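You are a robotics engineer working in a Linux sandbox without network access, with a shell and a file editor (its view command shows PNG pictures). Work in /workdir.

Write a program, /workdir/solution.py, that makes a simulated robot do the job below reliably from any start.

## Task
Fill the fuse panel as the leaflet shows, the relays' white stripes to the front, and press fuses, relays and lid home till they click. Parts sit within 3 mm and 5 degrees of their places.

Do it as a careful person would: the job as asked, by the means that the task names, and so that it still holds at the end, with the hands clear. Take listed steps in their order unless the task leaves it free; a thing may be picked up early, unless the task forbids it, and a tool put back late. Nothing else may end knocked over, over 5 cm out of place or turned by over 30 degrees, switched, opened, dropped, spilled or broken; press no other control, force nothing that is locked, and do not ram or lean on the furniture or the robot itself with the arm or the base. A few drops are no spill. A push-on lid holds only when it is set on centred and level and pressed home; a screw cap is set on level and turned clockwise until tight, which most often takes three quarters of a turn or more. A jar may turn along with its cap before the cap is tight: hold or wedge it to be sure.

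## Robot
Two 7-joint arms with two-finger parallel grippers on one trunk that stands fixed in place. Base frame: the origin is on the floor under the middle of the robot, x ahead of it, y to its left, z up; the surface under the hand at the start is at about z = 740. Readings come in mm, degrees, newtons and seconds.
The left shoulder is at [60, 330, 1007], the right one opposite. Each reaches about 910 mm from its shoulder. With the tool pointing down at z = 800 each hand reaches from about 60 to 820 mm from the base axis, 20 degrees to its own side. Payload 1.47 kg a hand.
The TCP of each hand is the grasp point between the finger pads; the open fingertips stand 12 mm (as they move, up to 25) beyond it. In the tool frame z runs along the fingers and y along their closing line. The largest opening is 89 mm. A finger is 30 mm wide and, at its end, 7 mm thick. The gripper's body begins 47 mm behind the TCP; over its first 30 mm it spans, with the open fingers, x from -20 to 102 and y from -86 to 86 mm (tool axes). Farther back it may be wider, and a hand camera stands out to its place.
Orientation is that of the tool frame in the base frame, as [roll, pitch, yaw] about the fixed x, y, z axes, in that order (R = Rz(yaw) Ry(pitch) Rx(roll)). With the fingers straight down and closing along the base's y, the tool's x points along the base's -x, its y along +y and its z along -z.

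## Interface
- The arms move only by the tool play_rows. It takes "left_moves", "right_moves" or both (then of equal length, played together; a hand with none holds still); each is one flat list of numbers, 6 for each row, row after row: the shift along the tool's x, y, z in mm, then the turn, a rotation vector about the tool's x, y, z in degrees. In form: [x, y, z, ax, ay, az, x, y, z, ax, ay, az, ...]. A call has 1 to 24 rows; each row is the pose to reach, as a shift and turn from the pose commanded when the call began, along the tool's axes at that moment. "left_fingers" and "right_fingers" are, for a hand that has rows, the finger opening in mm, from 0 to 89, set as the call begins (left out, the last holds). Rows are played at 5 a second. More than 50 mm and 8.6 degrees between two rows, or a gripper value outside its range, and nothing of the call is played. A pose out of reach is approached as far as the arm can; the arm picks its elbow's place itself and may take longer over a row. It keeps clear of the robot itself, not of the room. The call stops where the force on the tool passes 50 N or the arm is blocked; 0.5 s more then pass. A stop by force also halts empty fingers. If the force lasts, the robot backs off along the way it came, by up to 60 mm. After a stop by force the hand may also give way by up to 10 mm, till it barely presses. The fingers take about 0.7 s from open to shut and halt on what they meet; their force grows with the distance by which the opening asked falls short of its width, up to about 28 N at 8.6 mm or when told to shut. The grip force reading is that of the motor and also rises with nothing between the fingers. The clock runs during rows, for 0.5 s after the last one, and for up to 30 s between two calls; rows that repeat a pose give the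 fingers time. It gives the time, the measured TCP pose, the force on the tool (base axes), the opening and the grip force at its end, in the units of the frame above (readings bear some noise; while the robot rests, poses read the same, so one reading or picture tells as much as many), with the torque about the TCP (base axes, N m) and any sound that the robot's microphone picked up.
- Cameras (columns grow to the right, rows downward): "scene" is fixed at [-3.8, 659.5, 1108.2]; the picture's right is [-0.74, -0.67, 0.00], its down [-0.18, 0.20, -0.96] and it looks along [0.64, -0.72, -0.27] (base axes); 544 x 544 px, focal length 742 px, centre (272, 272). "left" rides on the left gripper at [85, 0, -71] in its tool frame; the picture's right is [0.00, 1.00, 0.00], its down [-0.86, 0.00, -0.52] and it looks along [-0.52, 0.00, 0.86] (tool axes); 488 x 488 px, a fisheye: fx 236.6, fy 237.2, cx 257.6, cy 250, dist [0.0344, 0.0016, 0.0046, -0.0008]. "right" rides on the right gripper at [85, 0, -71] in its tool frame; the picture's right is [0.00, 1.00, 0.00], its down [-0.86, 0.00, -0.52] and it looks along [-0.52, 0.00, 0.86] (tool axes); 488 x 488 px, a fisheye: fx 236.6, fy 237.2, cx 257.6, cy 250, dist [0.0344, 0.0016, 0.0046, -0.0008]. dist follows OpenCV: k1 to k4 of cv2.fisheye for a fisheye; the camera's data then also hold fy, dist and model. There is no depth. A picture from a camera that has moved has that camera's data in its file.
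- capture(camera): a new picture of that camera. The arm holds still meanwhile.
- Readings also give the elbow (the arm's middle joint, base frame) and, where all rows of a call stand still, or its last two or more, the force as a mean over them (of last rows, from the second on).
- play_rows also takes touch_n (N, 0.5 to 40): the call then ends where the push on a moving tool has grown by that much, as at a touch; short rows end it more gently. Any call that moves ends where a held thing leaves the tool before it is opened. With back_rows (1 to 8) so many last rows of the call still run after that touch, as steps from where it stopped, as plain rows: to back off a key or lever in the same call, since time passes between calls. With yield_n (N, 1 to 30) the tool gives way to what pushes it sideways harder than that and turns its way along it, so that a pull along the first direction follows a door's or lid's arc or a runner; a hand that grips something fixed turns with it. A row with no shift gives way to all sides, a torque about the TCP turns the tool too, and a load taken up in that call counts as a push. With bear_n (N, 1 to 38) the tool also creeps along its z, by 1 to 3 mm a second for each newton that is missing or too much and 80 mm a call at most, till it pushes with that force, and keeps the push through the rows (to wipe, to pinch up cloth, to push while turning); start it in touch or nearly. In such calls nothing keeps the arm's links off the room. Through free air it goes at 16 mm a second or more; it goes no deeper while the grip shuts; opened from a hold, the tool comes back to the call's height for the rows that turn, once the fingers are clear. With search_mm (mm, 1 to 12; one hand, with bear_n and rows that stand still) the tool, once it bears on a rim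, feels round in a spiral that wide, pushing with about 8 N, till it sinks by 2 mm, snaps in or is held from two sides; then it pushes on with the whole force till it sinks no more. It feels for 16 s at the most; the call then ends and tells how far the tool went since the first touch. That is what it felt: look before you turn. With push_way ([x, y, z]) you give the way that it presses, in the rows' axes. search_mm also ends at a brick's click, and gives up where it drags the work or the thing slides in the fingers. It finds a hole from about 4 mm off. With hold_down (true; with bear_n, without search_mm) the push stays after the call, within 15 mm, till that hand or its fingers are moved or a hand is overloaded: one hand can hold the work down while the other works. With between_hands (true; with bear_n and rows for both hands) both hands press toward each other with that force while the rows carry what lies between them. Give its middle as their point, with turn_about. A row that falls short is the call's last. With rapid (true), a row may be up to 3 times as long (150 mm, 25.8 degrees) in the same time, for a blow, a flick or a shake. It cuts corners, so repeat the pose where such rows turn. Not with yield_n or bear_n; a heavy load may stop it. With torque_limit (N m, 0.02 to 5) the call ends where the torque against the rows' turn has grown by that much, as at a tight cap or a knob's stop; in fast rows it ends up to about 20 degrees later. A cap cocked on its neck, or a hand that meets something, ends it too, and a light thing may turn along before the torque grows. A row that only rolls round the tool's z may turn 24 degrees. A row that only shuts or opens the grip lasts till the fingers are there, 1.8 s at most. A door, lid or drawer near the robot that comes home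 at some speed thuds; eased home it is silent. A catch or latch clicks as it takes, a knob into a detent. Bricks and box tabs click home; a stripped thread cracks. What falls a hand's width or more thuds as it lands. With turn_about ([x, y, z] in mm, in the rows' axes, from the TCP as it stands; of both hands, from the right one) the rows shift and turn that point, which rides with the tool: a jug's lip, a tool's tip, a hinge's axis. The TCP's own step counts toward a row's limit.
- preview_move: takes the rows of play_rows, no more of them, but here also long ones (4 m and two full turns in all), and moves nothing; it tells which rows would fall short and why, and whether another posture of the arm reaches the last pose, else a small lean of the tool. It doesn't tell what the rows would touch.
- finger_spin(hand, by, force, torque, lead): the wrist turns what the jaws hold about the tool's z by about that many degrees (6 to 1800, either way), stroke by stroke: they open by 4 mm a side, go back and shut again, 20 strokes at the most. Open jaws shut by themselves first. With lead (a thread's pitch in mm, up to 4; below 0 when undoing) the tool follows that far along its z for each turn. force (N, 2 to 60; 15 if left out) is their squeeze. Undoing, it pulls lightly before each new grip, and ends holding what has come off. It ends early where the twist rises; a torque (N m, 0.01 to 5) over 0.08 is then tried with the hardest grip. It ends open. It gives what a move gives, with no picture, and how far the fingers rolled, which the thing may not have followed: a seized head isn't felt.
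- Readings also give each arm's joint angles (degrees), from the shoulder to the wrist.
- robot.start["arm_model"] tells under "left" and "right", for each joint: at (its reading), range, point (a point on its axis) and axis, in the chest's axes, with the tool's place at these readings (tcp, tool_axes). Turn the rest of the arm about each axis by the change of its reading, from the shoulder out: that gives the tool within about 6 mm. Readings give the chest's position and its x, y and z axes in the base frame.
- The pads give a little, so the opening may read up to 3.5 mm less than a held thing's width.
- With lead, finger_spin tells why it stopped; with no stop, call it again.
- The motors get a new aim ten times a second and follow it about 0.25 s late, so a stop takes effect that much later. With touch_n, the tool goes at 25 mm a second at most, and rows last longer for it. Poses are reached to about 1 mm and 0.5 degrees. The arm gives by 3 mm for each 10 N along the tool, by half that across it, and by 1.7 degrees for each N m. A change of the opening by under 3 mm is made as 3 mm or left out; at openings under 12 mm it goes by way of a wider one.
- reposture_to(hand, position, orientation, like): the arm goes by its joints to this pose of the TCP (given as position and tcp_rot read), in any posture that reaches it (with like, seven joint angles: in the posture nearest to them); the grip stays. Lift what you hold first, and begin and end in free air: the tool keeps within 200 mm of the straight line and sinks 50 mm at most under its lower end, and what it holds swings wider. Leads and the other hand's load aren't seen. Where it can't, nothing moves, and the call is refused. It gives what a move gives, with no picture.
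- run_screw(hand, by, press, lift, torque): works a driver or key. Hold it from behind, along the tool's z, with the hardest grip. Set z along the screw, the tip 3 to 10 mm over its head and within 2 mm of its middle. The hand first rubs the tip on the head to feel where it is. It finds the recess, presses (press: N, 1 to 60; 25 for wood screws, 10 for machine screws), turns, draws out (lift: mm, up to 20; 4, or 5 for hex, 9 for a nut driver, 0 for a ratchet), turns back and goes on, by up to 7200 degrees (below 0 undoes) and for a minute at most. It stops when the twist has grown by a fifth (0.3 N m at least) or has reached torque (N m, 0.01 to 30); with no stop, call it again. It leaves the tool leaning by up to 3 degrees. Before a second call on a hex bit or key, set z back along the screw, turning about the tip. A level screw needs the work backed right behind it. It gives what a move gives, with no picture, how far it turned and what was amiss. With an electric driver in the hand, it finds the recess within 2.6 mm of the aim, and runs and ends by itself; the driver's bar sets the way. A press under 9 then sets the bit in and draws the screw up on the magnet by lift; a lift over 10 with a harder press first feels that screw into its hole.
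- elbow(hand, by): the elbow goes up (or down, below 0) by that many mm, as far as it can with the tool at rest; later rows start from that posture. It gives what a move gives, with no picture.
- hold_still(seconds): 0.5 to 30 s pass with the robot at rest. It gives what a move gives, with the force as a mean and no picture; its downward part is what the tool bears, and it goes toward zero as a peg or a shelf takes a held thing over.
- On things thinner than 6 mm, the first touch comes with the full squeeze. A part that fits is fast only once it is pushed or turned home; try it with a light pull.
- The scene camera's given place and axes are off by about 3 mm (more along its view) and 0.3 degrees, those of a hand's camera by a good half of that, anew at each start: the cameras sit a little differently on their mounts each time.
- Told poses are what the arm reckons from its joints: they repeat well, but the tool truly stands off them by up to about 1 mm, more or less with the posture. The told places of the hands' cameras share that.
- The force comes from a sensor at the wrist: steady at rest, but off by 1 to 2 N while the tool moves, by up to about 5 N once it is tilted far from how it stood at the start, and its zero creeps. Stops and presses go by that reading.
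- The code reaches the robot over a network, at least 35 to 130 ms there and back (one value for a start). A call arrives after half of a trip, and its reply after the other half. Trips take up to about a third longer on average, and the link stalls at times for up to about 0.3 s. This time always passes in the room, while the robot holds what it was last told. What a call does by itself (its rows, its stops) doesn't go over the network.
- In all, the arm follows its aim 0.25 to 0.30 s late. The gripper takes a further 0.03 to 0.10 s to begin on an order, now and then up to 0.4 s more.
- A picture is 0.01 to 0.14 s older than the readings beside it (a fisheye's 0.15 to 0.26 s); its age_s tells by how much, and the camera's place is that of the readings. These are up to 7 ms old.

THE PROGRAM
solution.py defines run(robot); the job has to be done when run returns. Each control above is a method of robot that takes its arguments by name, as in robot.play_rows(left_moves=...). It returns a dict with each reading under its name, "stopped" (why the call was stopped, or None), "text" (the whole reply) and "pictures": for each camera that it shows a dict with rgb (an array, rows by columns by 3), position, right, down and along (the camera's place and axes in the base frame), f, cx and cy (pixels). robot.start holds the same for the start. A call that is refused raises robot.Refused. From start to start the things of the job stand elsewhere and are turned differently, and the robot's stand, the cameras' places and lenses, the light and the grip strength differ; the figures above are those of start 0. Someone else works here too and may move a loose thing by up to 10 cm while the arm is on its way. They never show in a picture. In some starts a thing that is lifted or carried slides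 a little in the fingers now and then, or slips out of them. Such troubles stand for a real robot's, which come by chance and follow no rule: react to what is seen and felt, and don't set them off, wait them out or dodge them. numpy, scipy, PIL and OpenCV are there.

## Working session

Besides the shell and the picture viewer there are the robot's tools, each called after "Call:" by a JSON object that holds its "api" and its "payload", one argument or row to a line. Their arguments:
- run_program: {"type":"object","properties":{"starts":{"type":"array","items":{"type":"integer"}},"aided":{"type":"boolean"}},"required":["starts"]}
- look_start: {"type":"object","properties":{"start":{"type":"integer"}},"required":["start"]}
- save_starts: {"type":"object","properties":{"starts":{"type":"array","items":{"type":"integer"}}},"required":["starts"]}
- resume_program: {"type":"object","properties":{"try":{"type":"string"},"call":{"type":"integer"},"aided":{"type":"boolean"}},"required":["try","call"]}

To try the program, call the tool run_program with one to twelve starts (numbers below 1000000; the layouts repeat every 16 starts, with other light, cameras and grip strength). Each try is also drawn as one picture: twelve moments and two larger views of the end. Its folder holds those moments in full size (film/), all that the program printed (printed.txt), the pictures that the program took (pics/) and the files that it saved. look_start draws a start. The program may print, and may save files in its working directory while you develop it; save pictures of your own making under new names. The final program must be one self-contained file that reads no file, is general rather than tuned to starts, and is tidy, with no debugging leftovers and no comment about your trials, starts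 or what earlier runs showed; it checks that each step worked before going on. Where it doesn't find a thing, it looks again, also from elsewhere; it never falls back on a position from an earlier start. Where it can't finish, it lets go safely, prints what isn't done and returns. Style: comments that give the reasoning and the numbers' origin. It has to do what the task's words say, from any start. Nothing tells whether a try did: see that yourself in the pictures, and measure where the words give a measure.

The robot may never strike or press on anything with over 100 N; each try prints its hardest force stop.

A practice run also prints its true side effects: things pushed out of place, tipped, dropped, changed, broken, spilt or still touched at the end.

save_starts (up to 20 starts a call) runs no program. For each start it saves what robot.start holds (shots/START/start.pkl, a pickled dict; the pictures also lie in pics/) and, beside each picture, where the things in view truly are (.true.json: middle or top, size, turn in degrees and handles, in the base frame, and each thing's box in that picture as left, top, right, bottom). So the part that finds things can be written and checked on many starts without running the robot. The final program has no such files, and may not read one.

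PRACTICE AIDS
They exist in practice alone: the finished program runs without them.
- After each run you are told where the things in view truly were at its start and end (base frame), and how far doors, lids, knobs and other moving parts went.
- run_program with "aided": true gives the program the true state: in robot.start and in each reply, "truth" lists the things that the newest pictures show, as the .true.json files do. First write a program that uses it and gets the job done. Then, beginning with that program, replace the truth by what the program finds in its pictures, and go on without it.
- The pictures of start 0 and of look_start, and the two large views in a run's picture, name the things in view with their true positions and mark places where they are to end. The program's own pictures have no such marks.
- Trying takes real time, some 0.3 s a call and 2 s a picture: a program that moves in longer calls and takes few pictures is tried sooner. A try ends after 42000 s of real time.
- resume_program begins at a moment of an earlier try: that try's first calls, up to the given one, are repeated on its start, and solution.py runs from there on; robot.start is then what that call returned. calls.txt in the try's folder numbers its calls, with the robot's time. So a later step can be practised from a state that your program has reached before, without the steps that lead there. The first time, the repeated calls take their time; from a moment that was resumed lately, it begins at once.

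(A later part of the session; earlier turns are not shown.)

```bash
cd /workdir && cat src/44_find.py src/48_grips.py src/50_hand.py
```

```text
# ------------------------------------------------------------------ finding parts

# Heights at which a part may rest: table, long holder, short holder, panel, lid.
FLOORS = (TABLE_Z, 754.0, 760.0, PANEL_Z, 785.0)
HOLDERS = {"blade": 754.0, "maxi": 760.0}
LYING, UPTURNED = turn([90, 0, 0]), turn([180, 0, 0])
WORKPLACE = Pose([610, -110, 0], spin(-90)), 1100, 520     # what the arms can work on
# In a plan: the height at which a part shows best, the radius that it fills, and that of a
# ring which is clear of it.
BLOBS = {"relay": (760, 11, 36), "maxi": (765, 7, 30), "blade": (760, 4, 19), "lid": (785, 50, 150)}


class Part:
    def __init__(self, kind, colour, pose, pictures=()):
        self.kind, self.colour, self.pose = kind, colour, pose
        self.pictures = list(pictures)           # of it and its surroundings
        self.shape = SHAPES[kind]

    @property
    def middle(self):
        return self.pose.at(self.shape.middle)

    @property
    def upright(self):
        return self.pose.R[2, 2] > .5

    def hull(self, margin):
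        """Corners of a box round the body and its pins."""
        shape = self.shape
        return self.pose.at([(x * (shape.width / 2 + margin), y * (shape.depth / 2 + margin), z)
                             for x in (-1, 1) for y in (-1, 1)
                             for z in (-shape.pins - margin, shape.height + margin)])

    def placed(self, middle, axes):
        """The same part with the middle of its body elsewhere, and with other axes."""
        return Part(self.kind, self.colour, Pose(middle - axes @ self.shape.middle, axes), self.pictures)


def sightings(pictures, kind, colour, panel, on_panel, area=WORKPLACE):
    """Patches of this part's colour and size, as (score, place), the likeliest first."""
    height, inner, outer = BLOBS[kind]
    frame, width, depth = area
    pitch = max(1.5, inner / 5)
    points = Pose([*frame.p[:2], height], frame.R).at(grid(width, depth, pitch))
    from_panel = panel.inverse().at(points)
    over_panel = (abs(from_panel[..., :2]) < [118, 68]).all(-1)      # with a margin for its height
    radius = np.linalg.norm(grid(2.4 * outer, 2.4 * outer, pitch), axis=-1)
    disc, ring = radius < inner, abs(radius - outer) < .15 * outer

    def mean_over(kernel, image):
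        return cv2.filter2D(image, -1, kernel / kernel.sum())

    total, weights = 0, 1e-3
    for picture in pictures:
        pixels = picture.project(points)
        like = around = np.nan_to_num(picture.sample(pixels, likeness(picture, colour)))
        if colour == "white":                    # in the midst of grey or black it is lettering
            around = np.nan_to_num(picture.sample(pixels, likeness(picture, "grey")))
        # On the panel only solid patches count: the printed frames are 2.4 mm wide.
        solid = on_panel * cv2.morphologyEx(like, cv2.MORPH_OPEN, np.ones((4, 4)))
        patch = (mean_over(disc, np.where(over_panel, solid, like))
                 - 1.5 * mean_over(ring, np.where(over_panel, solid, around)))
        # The steepest view of a place counts most.
        weight = (unit(picture.pose.p - points)[..., 2] ** 8
                  * mean_over(disc, picture.sample(pixels, picture.clear)) ** 4)
        total, weights = total + weight * patch, weights + weight
    score = cv2.GaussianBlur(total / weights, (0, 0), .6 * inner / pitch)
    score[(from_panel[..., 1] > LEAFLET_BEHIND + 20) & (abs(from_panel[..., 0]) < 300)] = 0
    found = []
    while score.max() > .12 and len(found) < 5:
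        found.append((score.max(), points.reshape(-1, 3)[score.argmax()]))
        score[np.linalg.norm(points - found[-1][1], axis=-1) < 1.4 * outer] = 0
    return found


def colour_of(part, pictures):
    """The colour that the faces of a part in this pose show."""
    votes, shade = dict.fromkeys([*HUES, "white", "grey"], 0), []
    points, normals = part.pose.at(part.shape.patches), part.shape.normals @ part.pose.R.T
    for picture in pictures:
        pixels = picture.project(points)
        facing = np.einsum("fpk,fk->fp", unit(picture.pose.p - points), normals)
        facing *= picture.sample(pixels, picture.clear)
        for colour in votes:
            like = picture.sample(pixels, likeness(picture, colour))
            votes[colour] += np.nansum(like * ramp(facing, .1, 1))
        # Level faces may glare, and the top is lettered: only plain, upright sides tell the shade.
        plain = (abs(normals[:4, 2:]) < .5) & (facing[:4] > .15)
        shade += list(picture.sample(pixels[:4], picture.colours)[plain][:, 2])
    hue = max(HUES, key=votes.get)
    if votes[hue] > .4 * votes["grey"]:
        return hue
    if part.kind == "blade":
        return "white" if votes["white"] > .4 * votes["grey"] else "grey"
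    # Grey sides have a lightness of -0.3 to -0.6, black ones of -1 to -1.3.
    return "grey" if part.kind == "relay" and shade and np.median(shade) > -.78 else "black"


def stripe_contrast(relay, pictures):
    """How much lighter a relay is all along its stripe's place than on either side of it."""
    lines = relay.pose.at([[(x, y, relay.shape.height) for x in (-9, -5, -2, 2, 5, 9)]
                           for y in (-10, -12.9, -7.1)])
    contrasts = [0]
    for picture in pictures:
        stripe, *beside = picture.sample(picture.project(lines), picture.colours)[..., 2]
        contrasts.append(stripe.min() - np.mean(beside, 1).max())
    return max(contrasts)


def pins_shown(part, pictures):
    """How much bare metal shows where the pins of a part in this pose would be."""
    shape, total = part.shape, 0
    points = np.array([(x * shape.width, y * shape.depth, -z * shape.pins)
                       for x in (-.3, -.15, .15, .3) for y in (-.25, 0, .25) for z in (.35, .55, .75)])
    for picture in pictures:
        metal = picture.sample(picture.project(part.pose.at(points)),
                               likeness(picture, "white") + .5 * likeness(picture, "grey"))
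        total += np.nansum(metal * shape.shows(points, part.pose.inverse().at(picture.pose.p)))
    return total / len(points) / len(pictures)


def examine(pictures, kind, colour, spot, panel):
    """The part that the first picture shows at a spot, or None if it is no such part.

    Each way of resting is tried at its own height; the second picture tells them apart.
    """
    shape = SHAPES[kind]
    if kind == "lid":
        rests, spread = [(np.eye(3), TABLE_Z + shape.height / 2)], (25, 25, 1, 0, 0, 50)
    elif kind == "relay":                        # its body is as good as a cube
        rests = [(np.eye(3), floor + shape.height / 2 + pins)
                 for floor in (TABLE_Z, PANEL_Z) for pins in (0, shape.pins)]
        spread = (5, 5, 3, 0, 0, 30)
    else:
        rests = [(np.eye(3), floor + shape.height / 2) for floor in (HOLDERS[kind], PANEL_Z + shape.pins)]
        rests += [(LYING, floor + shape.depth / 2) for floor in FLOORS]
        spread = (3, 3, 1.5, 0, 0, 55)
    fits, pixel = [], pictures[0].project(spot)
    for axes, height in rests:
        axes = spin(-90) @ axes
        guess = Pose(pictures[0].at_height(pixel, height) - axes @ shape.middle, axes)
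        fits.append(search(shape, pictures, colour, guess, spread, count=700))
    pose, score = max(fits, key=lambda fit: fit[1])
    part = Part(kind, colour, refine(shape, pictures, pose, pose, (1, 1, 1, 0, 0, 3)), pictures)
    x, y, z = panel.inverse().at(part.middle)
    # True parts score 0.4 to 1; so does a corner of the panel, but other things 0.3 at most.
    if score < .32 or (abs(x) < 108 and abs(y) < 60 and z < 0):
        return None
    if kind == "relay" or not part.upright:
        part = which_way_round(part, pictures)
    return part if colour_of(part, pictures) == colour else None


def which_way_round(part, pictures):
    """An outline leaves open where stripe and pins are: look for them."""
    turns = [spin(angle) @ part.pose.R for angle in (0, 90, 180, 270)]
    # On its pins, a relay has its middle 24.6 mm above the table; else it is 13.7 mm.
    if part.kind == "relay" and part.middle[2] > TABLE_Z + 19:
        upright = max((part.placed(part.middle, axes) for axes in turns),
                      key=lambda relay: stripe_contrast(relay, pictures))
        if stripe_contrast(upright, pictures) > .12:     # a stripe gives 0.3 to 1, a plain face 0
            return upright
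    options = [axes @ LYING for axes in turns] if part.kind == "relay" else turns[::2]
    lying = max((part.placed(part.middle, axes) for axes in options),
                key=lambda tried: pins_shown(tried, pictures))
    if part.kind == "relay" and pins_shown(lying, pictures) < .2:    # pins give 0.4 to 1
        return part.placed(part.middle, part.pose.R @ UPTURNED)
    return lying


def blocked(points, pictures):
    """How many points may lie in something: low ones through which no picture sees the table."""
    points = points[points[:, 2] < CLEAR_Z]
    free = np.zeros(len(points), bool)
    for picture in pictures:
        free |= picture.sample(picture.project(points), picture.bare) > .5
    return len(points) - free.sum()


# ------------------------------------------------------------------ grips
# Every part is taken by its ends, so that the fingers fit between its neighbours in the panel
# and the camera looks at it from behind. A grasp is the tool's pose in the part's frame.

# opening: before the grip; width: as read in the grip; floor: height of the fingers' lowest
# corner above the part's underside; seat: height of that underside above the panel when home;
# entry: that height where the part meets the panel; catch: how far off it still finds its way in.
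Grip = namedtuple("Grip", "opening width floor seat entry catch probe held slid")
GRIPS = {
    "relay": Grip(45, 28.4, 4, .8, 11.5, 1.5, 13, (.8, .4, .4, .5, 1.5, .5), (1.5, .4, 4, .5, 5, .5)),
    "maxi": Grip(41, 29.3, 4, .6, 12.6, 1.2, 9, (.8, .4, .4, .5, 3, .5), (1.5, .4, 3, .5, 10, .5)),
    "blade": Grip(27, 19.1, 3, .1, 6.5, 1, 9, (.8, .4, .4, .5, 3, .5), (1.5, .4, 3, .5, 10, .5)),
    "lid": Grip(85, 69.9, 48, -12, 0, 1.8, 9, (1.5, .6, .5, .5, 1, 1), (3, 1, 3, 1, 3, 3))}
LEANS = (10, 16, 22, 28, 34, 40, 46, 52)   # leaning the tool lets the arm reach farther
TIP_FROM, TIP_TO = -30, 60     # the widest leans at which camera and wrist keep off the table
PIVOT_LEAN, PIVOT_TO = 50, 22  # the lean while a fuse is pivoted, and that at which it is upright after


def end_grasp(kind, lean):
    """For an upright part. The more the fingers lean, the nearer their corner comes to it."""
    grip, axes = GRIPS[kind], tool_axes(90, lean)
    ahead = min(SHAPES[kind].depth, 28) / 4 + 8 * max(0, 1 - lean / 45)
    corner = np.array([0, -ahead, grip.floor])
    return Pose(corner - axes @ [-15, 0, finger_length(grip.width)], axes)


def relay_grasp(relay, towards, lean):
    """For a relay however it rests: the fingertips at the middle of its body."""
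    axes = tool_axes(towards, lean)
    return relay.pose.inverse() * Pose(relay.middle - 21 * axes[:, 2], axes)


def flat_grasp(fuse, towards):
    """For a lying fuse: its cap 4 mm inside the fingers' corner, their tips 1 mm off the floor."""
    shape, axes = fuse.shape, tool_axes(towards, 0)
    cap = fuse.pose.at(UP * (shape.height - 1.5))
    side = np.sign(axes[:, 0] @ fuse.pose.R[:, 2])
    tip = finger_length(GRIPS[fuse.kind].width)
    return fuse.pose.inverse() * Pose(cap - axes @ [-11 * side, 0, tip + 1 - shape.depth / 2], axes)

# ------------------------------------------------------------------ the hands

CAMERA = np.array([85.0, 0.0, -71.0])      # in the tool frame
# From arm_model: the last wrist joint is 247 mm behind the TCP, the one before it 76 mm
# beside that, and the stretched arm spans 649 mm. The rest is kept for the elbow.
WRIST_BACK, WRIST_ASIDE, ARM_SPAN = 247.0, 76.0, 632.0
CRUISE_Z = CLEAR_Z + 50                    # a relay's pins hang 42 mm below the TCP


def fingertips(opening):
    """The corners of the fingers' ends, in the tool frame."""
    return np.array([(x, side * (opening / 2 + y), finger_length(opening))
                     for x in (-15, 15) for side in (-1, 1) for y in (0, 7)])


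def gripper_points(opening):
    """Points all over the gripper, in the tool frame, with a few mm to spare."""
    tip, half = finger_length(opening), opening / 2
    fingers = [(x, side * (half + y), tip - z) for x in (-15, 0, 15) for side in (-1, 1)
               for y, z in ((2, 0), (9, 0), (10, 14), (18, 20), (26, 40), (42, 60))]
    body = [(x, y, z) for x, half_width, z in ((-25, 60, -47), (30, 60, -47), (70, 28, -45), (108, 28, -45),
                                               (118, 28, -80), (-45, 50, -90), (-50, 40, -130))
            for y in np.linspace(-half_width, half_width, 5)]
    return np.array(fingers + body)


class Hand:
    def __init__(self, robot, name):
        self.robot, self.name = robot, name
        self.side = 1 if name == "left" else -1
        self.shoulder = np.array([60.0, 330.0 * self.side, 1007.0])
        self.mount = np.zeros(6)         # its camera's error, see calibrate
        self.table = self.panel = None   # the table's colour and the panel's pose, as it sees them
        self.load = None                 # the part that it holds, posed in the tool frame
        self.lost_at = None              # where a load slipped out
        self.clicked = False             # whether a fit was heard to snap
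        self.read(robot.start)

    def read(self, reply):
        def value(key):
            return np.array(reply[f"{self.name}_{key}"], float)
        axes = Rotation.from_euler("xyz", value("tcp_rot"), degrees=True).as_matrix()
        self.pose = Pose(value("position"), axes)
        self.force, self.joints = value("wrist_force"), value("joint angles")
        self.width = float(value("width"))
        self.stopped, self.text = reply["stopped"], reply["text"]
        self.clicked |= "snap" in self.text

    def split(self, pose):
        """An orientation as a tilt (rotation vector) and the camera's heading before it.

        Also gives the heading from the shoulder to the wrist: with the camera on that
        side, joint 7 is in the middle of its range.
        """
        fingers = pose.R[:, 2]
        tilt = unit(np.cross(-UP, fingers)) * np.degrees(np.arccos(np.clip(-fingers[2], -1, 1)))
        outward = heading(pose.p - WRIST_BACK * fingers - self.shoulder)
        return tilt, outward + wrap(heading(turn(-tilt) @ pose.R[:, 0]) - outward), outward

    def reaches(self, pose):
        """Whether the arm gets there, with room in joint 7 and clear of the leaflet."""
        fingers = pose.R[:, 2]
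        wrist = pose.p - WRIST_BACK * fingers - self.shoulder
        lengthwise = wrist @ fingers
        span = np.hypot(lengthwise, np.linalg.norm(wrist - lengthwise * fingers) - WRIST_ASIDE)
        _, camera, outward = self.split(pose)
        # A lean across the arm rolls joint 5, and joint 7 has to make up for it.
        off = abs(camera - outward)
        roll = max(off, off + 1.15 * lean_of(pose.R) * np.sin(np.radians(off)))
        x, y, z = (self.panel or Pose([2000, 0, 0], spin(-90))).inverse().at(pose.at([120, 0, -60]))
        return (260 < span < ARM_SPAN and off < 130 and roll < 150
                and (y < LEAFLET_BEHIND + .7 * (z + PANEL_Z - TABLE_Z) or abs(x) > 380))

    def path(self, goal, step):
        """Poses on a straight line to the goal, turning the way joint 7 allows."""
        tilt, camera, outward = self.split(self.pose)
        wound = outward + self.side * self.joints[6]
        camera = wound + wrap(camera - wound)
        new_tilt, new_camera, _ = self.split(goal)
        angle = np.hypot(np.linalg.norm(new_tilt - tilt), new_camera - camera)
        count = int(max(np.linalg.norm(goal.p - self.pose.p) / step, angle / 7.5)) + 1
        return [Pose(self.pose.p + share * (goal.p - self.pose.p),
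                     turn(tilt + share * (new_tilt - tilt))
                     @ tool_axes(camera + share * (new_camera - camera), 0))
                for share in np.arange(1, count + 1) / count]

    def play(self, poses, fingers=None, **options):
        """One call. Rows count from the commanded pose, which in free air is the read one."""
        steps = [self.pose.inverse() * pose for pose in poses]
        options[self.name + "_moves"] = [float(number) for step in steps
                                         for number in (*step.p, *turn_vector(step.R))]
        if fingers is not None:
            options[self.name + "_fingers"] = float(fingers)
        self.read(self.robot.play_rows(**options))
        if self.load and self.width < GRIPS[self.load.kind].width - 5:
            self.lost_at, self.load = self.pose.at(self.load.middle), None
            raise Trouble("it slipped out of the fingers")

    def move(self, goal, fingers=None, step=40.0):
        """Go to a pose through free air and come to rest there."""
        for _ in range(4):
            poses = self.path(goal, step)
            self.play((poses + poses[-1:])[:24], fingers)
            if self.stopped:
                if self.load:
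                    self.grip(0)                 # tells whether the load is still there
                raise Trouble(f"the {self.name} hand was stopped: {self.stopped}")
            off = self.pose.inverse() * goal
            if np.linalg.norm(off.p) < 2 and np.linalg.norm(turn_vector(off.R)) < 1:
                return
        raise Trouble(f"the {self.name} hand does not get to {goal.p.round()}")

    def raised(self, pose):
        """The pose, lifted so far that gripper and load pass over everything on the table."""
        height = CRUISE_Z + (35 if self.load and self.load.kind == "lid" else 0)
        return pose.moved(UP * max(0, height - pose.p[2]))

    def rise(self):
        if self.raised(self.pose).p[2] > self.pose.p[2] + 8:
            self.move(self.raised(self.pose), step=15)

    def travel(self, goal, fingers=None):
        """Up, across and down to a pose."""
        self.rise()
        self.move(self.raised(goal), fingers, step=30 if self.load else 40)
        if self.pose.p[2] > goal.p[2] + 2:
            self.move(goal, step=15)

    def feel_down(self, depth, step, force):
        """Lower the tool, but stop at a touch; tells whether there was one."""
        count, start = int(np.ceil(depth / step)), self.pose
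        self.play([start.moved(-UP * depth * (row + 1) / count) for row in range(count)], touch_n=force)
        return bool(self.stopped)

    def grip(self, opening):
        self.play([self.pose] * 4, opening)

    def unwind(self):
        """After strong leans the arm may go on with its wrist flipped: set that right."""
        if abs(self.joints[4]) < 75 and self.joints[5] > 5 and abs(self.joints[2]) < 75:
            return
        self.travel(Pose([*self.pose.p[:2], max(self.pose.p[2], 930)], self.pose.R))
        place = [520.0, float(np.clip(self.pose.p[1], -400, 400)), 950.0]
        outward = heading(place - self.shoulder)
        angles = Rotation.from_matrix(tool_axes(outward, 10)).as_euler("xyz", degrees=True)
        self.read(self.robot.reposture_to(
            hand=self.name, position=place, orientation=angles.tolist(),
            like=[float(-self.side * outward), 20, 0, 110, 0, 45, 0]))

    def park(self):
        """Out of the other hand's way, and clear of the work."""
        rest = Pose([450, self.side * 380, 980], tool_axes(0, 10))
        if np.linalg.norm(self.pose.p - rest.p) > 10:
            self.travel(rest)
            self.unwind()
            self.travel(rest)

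    def picture(self):
        data = self.robot.capture(camera=self.name)["pictures"][self.name]
        picture = Picture(data, self.pose, self.width, self.mount)
        picture.hand = self
        table = relate_to_table(picture, self.table)
        self.table = table if self.table is None else self.table
        return picture

    def view(self, target, height, aside=0, beyond=0, swing=0, lean=16):
        """A pose with the camera so far above a target, to its left and beyond it; or None.

        The fingers hide what lies more than 27 degrees behind the tool's axis, so where the
        arm needs a greater lean to get there, the camera looks from the near side.
        """
        towards = heading(target - self.shoulder) + swing
        for tried in sorted(range(0, 57, 4), key=lambda angle: abs(angle - lean)):
            axes = tool_axes(towards, tried)
            ahead = min(beyond, height * np.tan(np.radians(20 - tried)))
            pose = Pose(target + spin(towards) @ [ahead, aside, height] - axes @ CAMERA, axes)
            pose = pose.moved(UP * max(0, CLEAR_Z + 32 - pose.p[2]))
            if self.reaches(pose):
                return pose
        return None

    def calibrate(self, pictures, panel):
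        """Find the camera mount's error: the panel has to lie alike in all the pictures."""
        seen = [(picture, fit_panel(picture, panel)) for picture in pictures]
        seen = [(picture, picture.pose.inverse() * pose) for picture, pose in seen if pose]
        if len(seen) < 3:
            raise Trouble(f"the {self.name} camera does not make out the panel")

        def misfit(x):
            # Weights: a told pose is good to 0.5 mm and 0.15 degrees, a mount to 3 mm and 0.25.
            errors = [x[:3] / 3, x[3:6] / .25]
            for picture, local in seen:
                picture.remount(x[:6])
                pose = picture.pose * local
                errors += [(pose.p - [x[6], x[7], PANEL_Z]) / .5,
                           turn_vector(pose.R @ spin(-x[8])) / .15]
            return np.concatenate(errors)

        x = least_squares(misfit, [0] * 6 + [*panel.p[:2], panel.yaw], loss="soft_l1").x
        self.mount = x[:6]
        self.panel = Pose([x[6], x[7], PANEL_Z], spin(x[8]))
```

```bash
cd /workdir && sed -n 1,260p src/60_job.py
```

```text
# ------------------------------------------------------------------ the job

# Where to try next after a miss, in steps of a part's catch: most often it is off to the back
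# or front, because one camera tells a held part's distance least well.
HOPS = ((0, 0), (0, 1), (0, -1), (1, 0), (-1, 0), (0, 2), (0, -2), (1, 1), (-1, -1), (1, -1), (-1, 1))
PUSH_N = 42.0        # fits take up to about 35 N, and a call stops at 50


class Job:
    def __init__(self, robot):
        self.hands = [Hand(robot, "right"), Hand(robot, "left")]
        self.panel = None
        self.overview = []       # pictures of the whole workplace
        self.seated = []         # the parts that are home
        self.tried = []          # where it was found at each attempt
        self.lead = None         # where the part in work was last seen or let go

    def only(self, hand):
        """Make room for one hand."""
        for other in self.hands:
            if other is not hand:
                other.park()
        return hand

    # ---- looking

    def look(self, hand, view, fingers=0):
        hand.travel(view, fingers)
        picture = hand.picture()
        for part in self.seated:
            picture.hide(part.hull(2))
        return picture

    def survey(self, number):
        """Picture the workplace: at first from high up, then from lower and from other places."""
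        self.overview = []
        for hand in self.hands:
            self.only(hand)
            if number == 0:
                spots = [(610, -450), (610, -150)] if hand.side < 0 else [(610, 250), (610, 50)]
            else:
                across = (-560, -380, -200) if hand.side < 0 else (330, 150, -30)
                spots = [(x, y + 45 * (number - 1)) for x, way in ((480, 1), (720, -1)) for y in across[::way]]
            views = [hand.view(np.array([*spot, TABLE_Z]), 250 if number else 330) for spot in spots]
            self.overview += [self.look(hand, view) for view in views if view]

    def prepare(self):
        """Find the panel, and let each hand learn its camera's mount on it."""
        for number in range(3):
            self.survey(number)
            score, self.panel = max(map(search_panel, self.overview), key=lambda found: found[0])
            if score > .35:
                break
        else:
            raise Trouble("the panel is nowhere to be seen")
        for hand in self.hands[::-1]:
            self.only(hand).panel = self.panel
            views = [hand.view(self.panel.p, 185, swing=swing, lean=lean)
                     for swing, lean in ((-45, 16), (0, 38), (0, 4), (45, 16))]
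            hand.calibrate([self.look(hand, view) for view in views if view], self.panel)
            self.panel = hand.panel
            for picture in self.overview:
                if picture.hand is hand:
                    picture.remount(hand.mount)

    def find(self, kind, colour):
        """Look closely at each likely place; when none is left, survey anew."""
        for number in range(4):
            if number:
                self.survey(number)
            places = [place for _, place in sightings(self.overview, kind, colour, self.panel, number > 0)]
            if self.lead is not None:
                places.insert(0, self.lead)
            for place in places:
                for part in self.inspect(kind, colour, place):
                    # What could not be taken twice is perhaps something else: it has to wait.
                    if sum(np.linalg.norm(part.middle - spot) < 8 for spot in self.tried) < 2 + number:
                        self.lead = part.middle
                        self.tried.append(part.middle)
                        return part
        raise NotFound("it is nowhere to be seen")

    def inspect(self, kind, colour, place):
        """Yield what parts of this sort lie at or near a place, each seen from several sides."""
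        height, size = (230, 560) if kind == "lid" else (180, 320)
        hands = [hand for hand in self.hands if hand.view(place, height)]
        if not hands:
            return
        hand = self.only(min(hands, key=lambda hand: np.linalg.norm(place - hand.shoulder)))
        wide = self.look(hand, hand.view(place, height))
        spots = sightings([wide], kind, colour, self.panel, kind != "lid", (Pose(place, spin(-90)), size, size))
        spots.sort(key=lambda spot: np.linalg.norm(spot[1] - place) / 300 - spot[0])
        for _, spot in spots[:2]:
            above = hand.view(spot, height)
            beside = hand.view(spot, height - 15, 80 * hand.side) or hand.view(spot, height - 15, -80 * hand.side)
            if not above or not beside:
                continue
            pictures = [wide if np.linalg.norm((spot - place)[:2]) < 50 else self.look(hand, above)]
            pictures.append(self.look(hand, beside))
            if kind == "relay":                  # a third side, in case the second is the lettered one
                near = np.linalg.norm((spot - hand.shoulder)[:2]) < 560
                pictures.append(self.look(hand, hand.view(spot, height - 15, 0, 70 if near else -90, 0,
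                                                          0 if near else 16) or above))
            part = examine(pictures, kind, colour, spot, self.panel)
            if part:
                yield part

    # ---- handling

    def feasible(self, hand, pose):
        return hand.reaches(pose) and hand.reaches(hand.raised(pose))

    def pick(self, hand, part, grasp):
        """Take a part. It may have been moved meanwhile, so go in gently and look once more."""
        grip = GRIPS[part.kind]
        self.only(hand).travel(hand.raised(part.pose * grasp), grip.opening)
        for _ in range(3):
            goal = part.pose * grasp
            if hand.feel_down(hand.pose.p[2] - goal.p[2] - 3, 5, 4):
                raise Trouble("the fingers met something on the way down")
            picture = hand.picture()
            pose, score = search(part.shape, [picture], part.colour, part.pose, (3, 3, .3, 0, 0, 4))
            if score < .2:
                raise Trouble("it is no longer where it was seen")
            part.pose = refine(part.shape, [picture], pose, part.pose, (2, 2, .3, 0, 0, 3))
            off = goal.inverse() * (part.pose * grasp)
            if abs(off.p[0]) < 2 and abs(off.p[1]) < 1.5 and abs(turn_vector(off.R)).max() < 4:
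                break
            hand.move(hand.pose.moved(UP * 35), step=15)
            hand.move((part.pose * grasp).moved(UP * 38))
        if part.kind != "relay" and not part.upright:
            # A lying fuse is so thin that the fingers have to feel for its floor.
            hand.feel_down(8, 1.5, 3)
            hand.play([hand.pose.moved(UP * 1.2)] * 2)
        else:
            hand.play([hand.pose.moved(-UP * (hand.pose.p[2] - goal.p[2]))] * 2)
        for picture in self.overview:
            picture.hide(part.hull(5))
        hand.grip(0)
        if abs(hand.width - grip.width) > 2.5:
            raise Trouble(f"the fingers shut to {hand.width:.1f} mm, not to {grip.width}")
        # The pads centre the part between them and square it up.
        held = hand.pose.inverse() * part.pose
        planned = grasp.inverse()
        hand.load = part.placed(held.at(part.shape.middle) * [1, 0, 1], planned.R)
        hand.play([hand.pose.moved(UP * rise) for rise in (2, 5, 9, 14, 20, 28)])

    def measure(self, hand):
        """See how the load sits in the fingers now: it can slide and pivot between the pads."""
        load, picture = hand.load, hand.picture()
        expected, axes = hand.pose * load.pose, spin(hand.pose.yaw)
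        grip, ends = GRIPS[load.kind], [(0, 0, 0), (0, 0, load.shape.height)]
        pose, score = search(load.shape, [picture], load.colour, expected, grip.slid, axes)
        # One camera tells distance and pitch poorly: unless it has clearly moved, the grasp tells those.
        moved = abs(picture.project(pose.at(ends)) - picture.project(expected.at(ends))).max() > 4.5
        if score > .2:
            pose = refine(load.shape, [picture], pose, expected, grip.slid if moved else grip.held, axes)
            load.pose = hand.pose.inverse() * pose

    def put_down(self, hand, spot, axes):
        """Set the load down on the table with the tool's axes as given, and let go."""
        load = hand.load
        goal = Pose([*(spot[:2] - (axes @ load.middle)[:2]), 0], axes)
        lowest = goal.at(np.vstack([load.hull(0), fingertips(hand.width)]))[:, 2].min()
        hand.travel(goal.moved(UP * (TABLE_Z + 40 - lowest)))
        start = hand.pose.p[2]
        touched = hand.feel_down(30, 5, 4) or hand.feel_down(33, 1.4, 3)
        if not touched or start - hand.pose.p[2] < 22:       # it may have slid down by 18 mm
            raise Trouble("the table is not where it should be set down")
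        self.lead = hand.pose.at(load.middle)
        self.let_go(hand)

    def let_go(self, hand):
        opening, hand.load = GRIPS[hand.load.kind].opening, None
        hand.grip(opening)
        hand.rise()

    def free_spot(self, near, pictures, choices):
        """The nearest spot on the table and a choice, for which all poses are feasible and clear.

        choices(spot) yields (choice, [(hand, tool pose, opening), ...]).
        """
        spots = [np.array([x, y, TABLE_Z]) for x in range(430, 640, 35) for y in range(-540, 330, 35)]
        room = grid(70, 70, 10).reshape(-1, 3) + 12 * UP
        best = None
        for spot in sorted(spots, key=lambda spot: np.linalg.norm(spot - near)):
            if blocked(room + spot, pictures):
                continue
            for choice, poses in choices(spot):
                if all(self.feasible(hand, pose) for hand, pose, _ in poses):
                    count = sum(blocked(pose.at(gripper_points(opening)), pictures) for _, pose, opening in poses)
                    if count == 0:
                        return spot, choice
                    if best is None or count < best[0]:
                        best = count, spot, choice
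        if best is None or best[0] > 4:
            raise Trouble("there is no free place on the table to turn it")
        return best[1:]

    def look_round(self, hand, part):
        """New pictures of the table in front of a hand, to tell where there is room."""
        middle = np.clip(part.middle[1], -350, 120)
        views = [hand.view(np.array([530, middle + y, TABLE_Z]), 300, lean=4) for y in (-130, 130)]
        return [self.look(self.only(hand), view) for view in views if view]

    # ---- seating

    def home(self, kind, x, y, panel):
        return panel * Pose([x, y, GRIPS[kind].seat])

    def porch(self, hand, socket):
        """A pose in front of the panel, where the load shows against bare table."""
        load, options = hand.load, []
        for x in (0, -60, 60, -120, 120):
            for y in (-150, -200):
                pose = hand.raised(self.panel * Pose([socket[0] + x, y, 0]) * load.pose.inverse())
                eye, corners = pose.at(CAMERA), pose.at(load.hull(6))
                behind = eye + (corners - eye) * (TABLE_Z + 15 - eye[2]) / (corners[:, 2:] - eye[2])
                options.append((not hand.reaches(pose), blocked(behind, self.overview), len(options), pose))
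        return min(options)[-1]

    def press(self, hand, goal, above, probe=PUSH_N):
        """Lower the tool from above a goal till something clicks, or holds out against it.

        The arm gives sideways under a push, which would pivot a part in the fingers, so each
        step also yields to the sideways force. What hasn't given way at the probing force is
        pushed no further. Gives the height of the first touch and how far it went from there.
        """
        hand.move(goal.moved(UP * above), step=10)
        hand.clicked = False
        rest, yielded, touch, height = hand.force, np.zeros(2), None, above
        deepest = max(-6, PANEL_Z + .5 - goal.at(fingertips(hand.width))[:, 2].min())
        for _ in range(50):
            force = hand.force - rest
            if touch is None and force[2] > 1.8:
                touch = height
            given = 0 if touch is None else touch - height
            if force[2] > (PUSH_N if given > .6 else probe) or height < deepest:
                break
            if touch is None:
                sideways = np.clip(.6 * (goal.p - hand.pose.p)[:2], -.6, .6) * (height > above - 6)
            else:
                sideways = .27 * force[:2]
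                yielded += sideways
            hand.play([hand.pose.moved([*sideways, -2.5 if force[2] > probe else -1.7])])
            height = hand.pose.p[2] - goal.p[2]
            if hand.clicked or hand.stopped:
                break
        if not hand.stopped:
            # The arm's stiffness is 1.15 N/mm: take the push off the way it came on.
            hand.play([hand.pose.moved([*-.8 * yielded, .75 * (hand.force - rest)[2]])] * 2)
        for _ in range(3):
            force = hand.force - rest
            if force[2] < 2.5:
                break
            hand.play([hand.pose.moved([*.27 * force[:2], .6 * force[2]])])
        return touch, 0 if touch is None else touch - height
```

```bash
cd /workdir && sed -n 260,500p src/60_job.py
```

```text
    def seat(self, hand, x, y):
        """Bring the load to its socket, feel for the way in, and press it home."""
        load, grip = hand.load, GRIPS[hand.load.kind]
        entry = grip.entry - grip.seat
        for _ in range(3):
            hand.travel(self.porch(hand, (x, y)))
            self.measure(hand)
            home = self.home(load.kind, x, y, hand.panel)
            hover = (home * load.pose.inverse()).moved(UP * (entry + 14))
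            if not (-8 < lean_of(hover.R) < 60 and hand.reaches(hover)):
                raise Trouble("it has turned in the fingers")
            hand.travel(hover)
            # Seen from here, socket and load share the errors of the arm and of the camera.
            seen = load.kind != "lid" and fit_panel(hand.picture(), hand.panel)
            if seen:
                home = Pose(self.home(load.kind, x, y, seen).p, home.R)
            hops = list(HOPS)
            for number in range(len(HOPS)):
                goal = home * Pose([*np.multiply(hops.pop(0), 1.25 * grip.catch), 0]) * load.pose.inverse()
                touch, given = self.press(hand, goal, entry + 4, grip.probe)
                if load.kind == "lid" and not hand.clicked and touch is not None and touch < entry / 2:
                    given = entry                # it is over the rim, where it goes stiffly
                if hand.clicked or given > .6:
                    self.lead = home.at(load.shape.middle)
                    self.let_go(hand)
                    if not hand.clicked:
                        self.push_home(hand, Part(load.kind, load.colour, home), goal.R)
                    self.seated.append(Part(load.kind, load.colour, home))
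                    return
                hand.play([hand.pose.moved(UP * (goal.p[2] + entry + 6 - hand.pose.p[2]))] * 2)
                # A miss tells the load's height, and with that its distance from the camera.
                error = (-6 if touch is None else touch) - entry
                if abs(error) > 1 and load.kind != "lid":
                    sight = load.pose.p - CAMERA
                    load.pose = load.pose.moved(sight * error / -(hand.pose.R @ sight)[2])
                    hops = hops if number else list(HOPS)
                if abs(error) > 5:
                    break
        raise Trouble("it does not find its way in")

    def push_home(self, hand, part, axes):
        """The grip gave way before the click: push on the part's top with the shut fingers."""
        top = part.pose.at([0, -1, 64 if part.kind == "lid" else part.shape.height])
        axes = tool_axes(heading(axes[:, 0]), max(lean_of(axes), 5))
        goal = Pose(top - axes @ [-15, 0, finger_length(0)], axes)
        above = GRIPS[part.kind].entry - GRIPS[part.kind].seat + 6
        hand.travel(goal.moved(UP * (above + 10)), 0)
        for _ in range(2):
            self.press(hand, goal, above)
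            if hand.clicked:
                return hand.rise()
        raise Trouble("it does not click home")

    # ---- one part, from wherever it is to its place

    def cheapest(self, options):
        options = list(options)
        return min(options, key=lambda option: option[0])[1:] if options else None

    def in_the_way(self, part, grasp):
        return blocked((part.pose * grasp).at(gripper_points(GRIPS[part.kind].opening)), part.pictures)

    def direct_grasps(self, part, x, y):
        """Grasps of an upright part that also do for seating it, as (cost, hand, part, grasp)."""
        home = self.home(part.kind, x, y, self.panel)
        for hand in self.hands:
            for angle in (0,) if part.kind == "relay" else (0, 180):
                same = part.placed(part.middle, spin(angle) @ part.pose.R)
                for lean in LEANS:
                    grasp = end_grasp(part.kind, lean)
                    if self.feasible(hand, same.pose * grasp) and self.feasible(hand, home * grasp):
                        _, camera, outward = hand.split(same.pose * grasp)
                        cost = lean + abs(camera - outward) / 20 + np.linalg.norm(same.middle - hand.shoulder) / 50
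                        yield cost, hand, same, grasp
                        break

    def install(self, kind, colour, x, y):
        self.lead, self.tried = None, []
        for _ in range(12):
            try:
                part = self.find(kind, colour)
                direct = part.upright and self.cheapest(self.direct_grasps(part, x, y))
                if direct:
                    hand, part, grasp = direct
                    self.pick(hand, part, grasp)
                elif kind == "relay":
                    self.right_relay(part, x, y)
                    continue
                elif part.upright:
                    raise NotFound("no hand reaches both it and its place")
                else:
                    hand = self.raise_fuse(part, x, y)
                    if hand is None:
                        continue
                self.seat(hand, x, y)
                hand.unwind()
                return
            except NotFound:
                raise
            except Trouble as trouble:
                print(f"{colour} {kind}: {trouble}")
                self.recover()
        raise Trouble("too many attempts went wrong")

    def right_relay(self, relay, x, y):
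        """One step towards a relay that stands with its stripe to the front."""
        opening, sideways = GRIPS["relay"].opening, relay.pose.R[2, 2] ** 2 < .5
        across = heading(relay.pose.R[:, 2 if sideways else 1])
        grasps = [(hand, relay_grasp(relay, across + angle, lean), angle, lean)
                  for hand in self.hands for angle in (0, 90, 180, 270) for lean in (TIP_FROM, 5, 15, 25, 35)]
        grasps = [option for option in grasps if self.feasible(option[0], relay.pose * option[1])]
        if not grasps:
            raise NotFound("no hand reaches it")
        nearest = min((option[0] for option in grasps), key=lambda hand: np.linalg.norm(relay.middle - hand.shoulder))
        relay.pictures = relay.pictures + self.look_round(nearest, relay)

        def cost(hand, grasp, angle, lean):
            # Pins between the pads would spoil the grip.
            return (10 * self.in_the_way(relay, grasp) + abs(lean) / 3 + 5 * (hand is not nearest)
                    + 1000 * (sideways and angle % 180))

        tipping = [option for option in grasps if option[3] == TIP_FROM and relay.pose.R[2, 2] < .5
                   and not (sideways and option[2]) and not self.in_the_way(relay, option[1])]
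        hand, grasp, angle, lean = min(tipping or [option for option in grasps if option[3] > 0],
                                       key=lambda option: cost(*option))

        def choices(spot):
            outward = heading(spot - hand.shoulder)
            for swing in (0, 30, -30, 60, -60) + (() if tipping else (90, -90, 120, -120)):
                axes = tool_axes(outward + swing, TIP_TO if tipping else lean)
                turned = axes @ grasp.R.T
                after = relay.placed(spot + UP * (24.6 if turned[2, 2] > .5 else 13.7), turned)
                poses = [(hand, after.pose * grasp, opening)]
                if turned[2, 2] < .5 and not tipping:
                    towards = heading(turned[:, 2]) if sideways else outward + swing
                    poses.append((hand, after.pose * relay_grasp(after, towards, TIP_FROM), opening))
                elif not tipping and not any(self.direct_grasps(after, x, y)):
                    continue
                yield axes, poses

        spot, axes = self.free_spot(relay.middle, relay.pictures, choices)
        self.pick(hand, relay, grasp)
        self.put_down(hand, spot, axes)
        hand.unwind()

    def raise_fuse(self, fuse, x, y):
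        """Take a lying fuse and pivot it upright in the fingers; gives the hand, if it got so far.

        No lean of the tool turns it by a full quarter with the fingers clear of the panel. So
        its blades are drawn over the back edge of a seated relay, and it turns between the pads.
        """
        towards, opening = heading(fuse.pose.R[:, 2]), GRIPS[fuse.kind].opening
        socket = self.home(fuse.kind, x, y, self.panel)
        able = [hand for hand in self.hands if self.feasible(hand, socket * end_grasp(fuse.kind, PIVOT_TO))]
        grasp = flat_grasp(fuse, towards)
        takers = [hand for hand in able if self.feasible(hand, fuse.pose * grasp)]
        if not takers:
            self.shift_fuse(fuse, able)
            return None
        hand = min(takers, key=lambda hand: np.linalg.norm(fuse.middle - hand.shoulder))
        self.pick(hand, fuse, grasp)

        shape, axes = fuse.shape, tool_axes(self.panel.yaw + 90, PIVOT_LEAN)
        cap = hand.load.pose.at(UP * (shape.height - 1.5))
        length = shape.height + shape.pins - 1.2
        relay = SHAPES["relay"]
        edge = self.home("relay", *LEAFLET[1][2:], hand.panel) * Pose([0, relay.depth / 2, relay.height])
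        before, after = np.radians([90 - PIVOT_LEAN, PIVOT_LEAN - PIVOT_TO])
        low = length * np.cos(before) - 5
        way = [(length * np.sin(before) + 4, low), (2, low + .15 * length),
               (-length * np.sin(after) - 3, length * np.cos(after) - .5)]
        poses = [Pose(edge.at([0, back, up]) - axes @ cap, axes) for back, up in way]
        hand.travel(poses[0])
        for pose in poses[1:]:
            hand.move(pose, step=3)
        hand.rise()
        upright = turn([0, 90 - PIVOT_TO, 0]) @ hand.load.pose.R
        hand.load.pose = Pose(cap - upright @ (UP * (shape.height - 1.5)), upright)
        return hand

    def shift_fuse(self, fuse, able):
        """Lay a lying fuse down anew, so that one of these hands can take it from its cap's side."""
        grasps = [(hand, flat_grasp(fuse, heading(fuse.pose.R[:, 2]) + angle))
                  for hand in self.hands for angle in (0, 180)]
        grasps = [(hand, grasp) for hand, grasp in grasps if self.feasible(hand, fuse.pose * grasp)]
        if not grasps:
            raise NotFound("no hand reaches it")
        hand, grasp = min(grasps, key=lambda option: np.linalg.norm(fuse.middle - option[0].shoulder))
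        opening = GRIPS[fuse.kind].opening

        def choices(spot):
            for towards in range(-120, 121, 30):
                after = fuse.placed(spot + UP * fuse.shape.depth / 2, spin(towards + 90) @ LYING)
                for taker in able:
                    yield (after.pose * grasp).R, [(hand, after.pose * grasp, opening),
                                                   (taker, after.pose * flat_grasp(after, towards), opening)]

        spot, axes = self.free_spot(fuse.middle, self.look_round(hand, fuse), choices)
        self.pick(hand, fuse, grasp)
        self.put_down(hand, spot, axes)

    def recover(self):
        """After a trouble: no load in the hands, and the fingers clear of everything."""
        for hand in self.hands:
            for attempt in range(4):
                try:
                    if hand.load and attempt < 3:
                        axes, opening = hand.pose.R, GRIPS[hand.load.kind].opening
                        spot, _ = self.free_spot(
                            hand.pose.p - [60 * attempt, 0, 0], self.overview,
                            lambda spot: [(axes, [(hand, Pose(spot + 35 * UP, axes), opening)])])
                        self.put_down(hand, spot, axes)
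                    if hand.lost_at is not None:
                        self.lead, hand.lost_at = np.append(hand.lost_at[:2], TABLE_Z + 20), None
                    elif hand.load or hand.pose.p[2] < CRUISE_Z - 20 and hand.width > 5:
                        hand.load = None
                        hand.grip(min(hand.width + 10, 89))
                    hand.rise()
                    hand.unwind()
                    break
                except (Trouble, hand.robot.Refused) as trouble:
                    print(f"While clearing the {hand.name} hand: {trouble}")


def run(robot):
    job = Job(robot)
    steps = LEAFLET + [("lid", "black", 0, 0)]
    try:
        job.prepare()
        while steps:
            job.install(*steps[0])
            steps.pop(0)
    except (Trouble, robot.Refused) as trouble:
        print(f"Stopped: {trouble}. Not fitted:", ", ".join(f"{colour} {kind}" for kind, colour, *_ in steps))
    job.recover()
```

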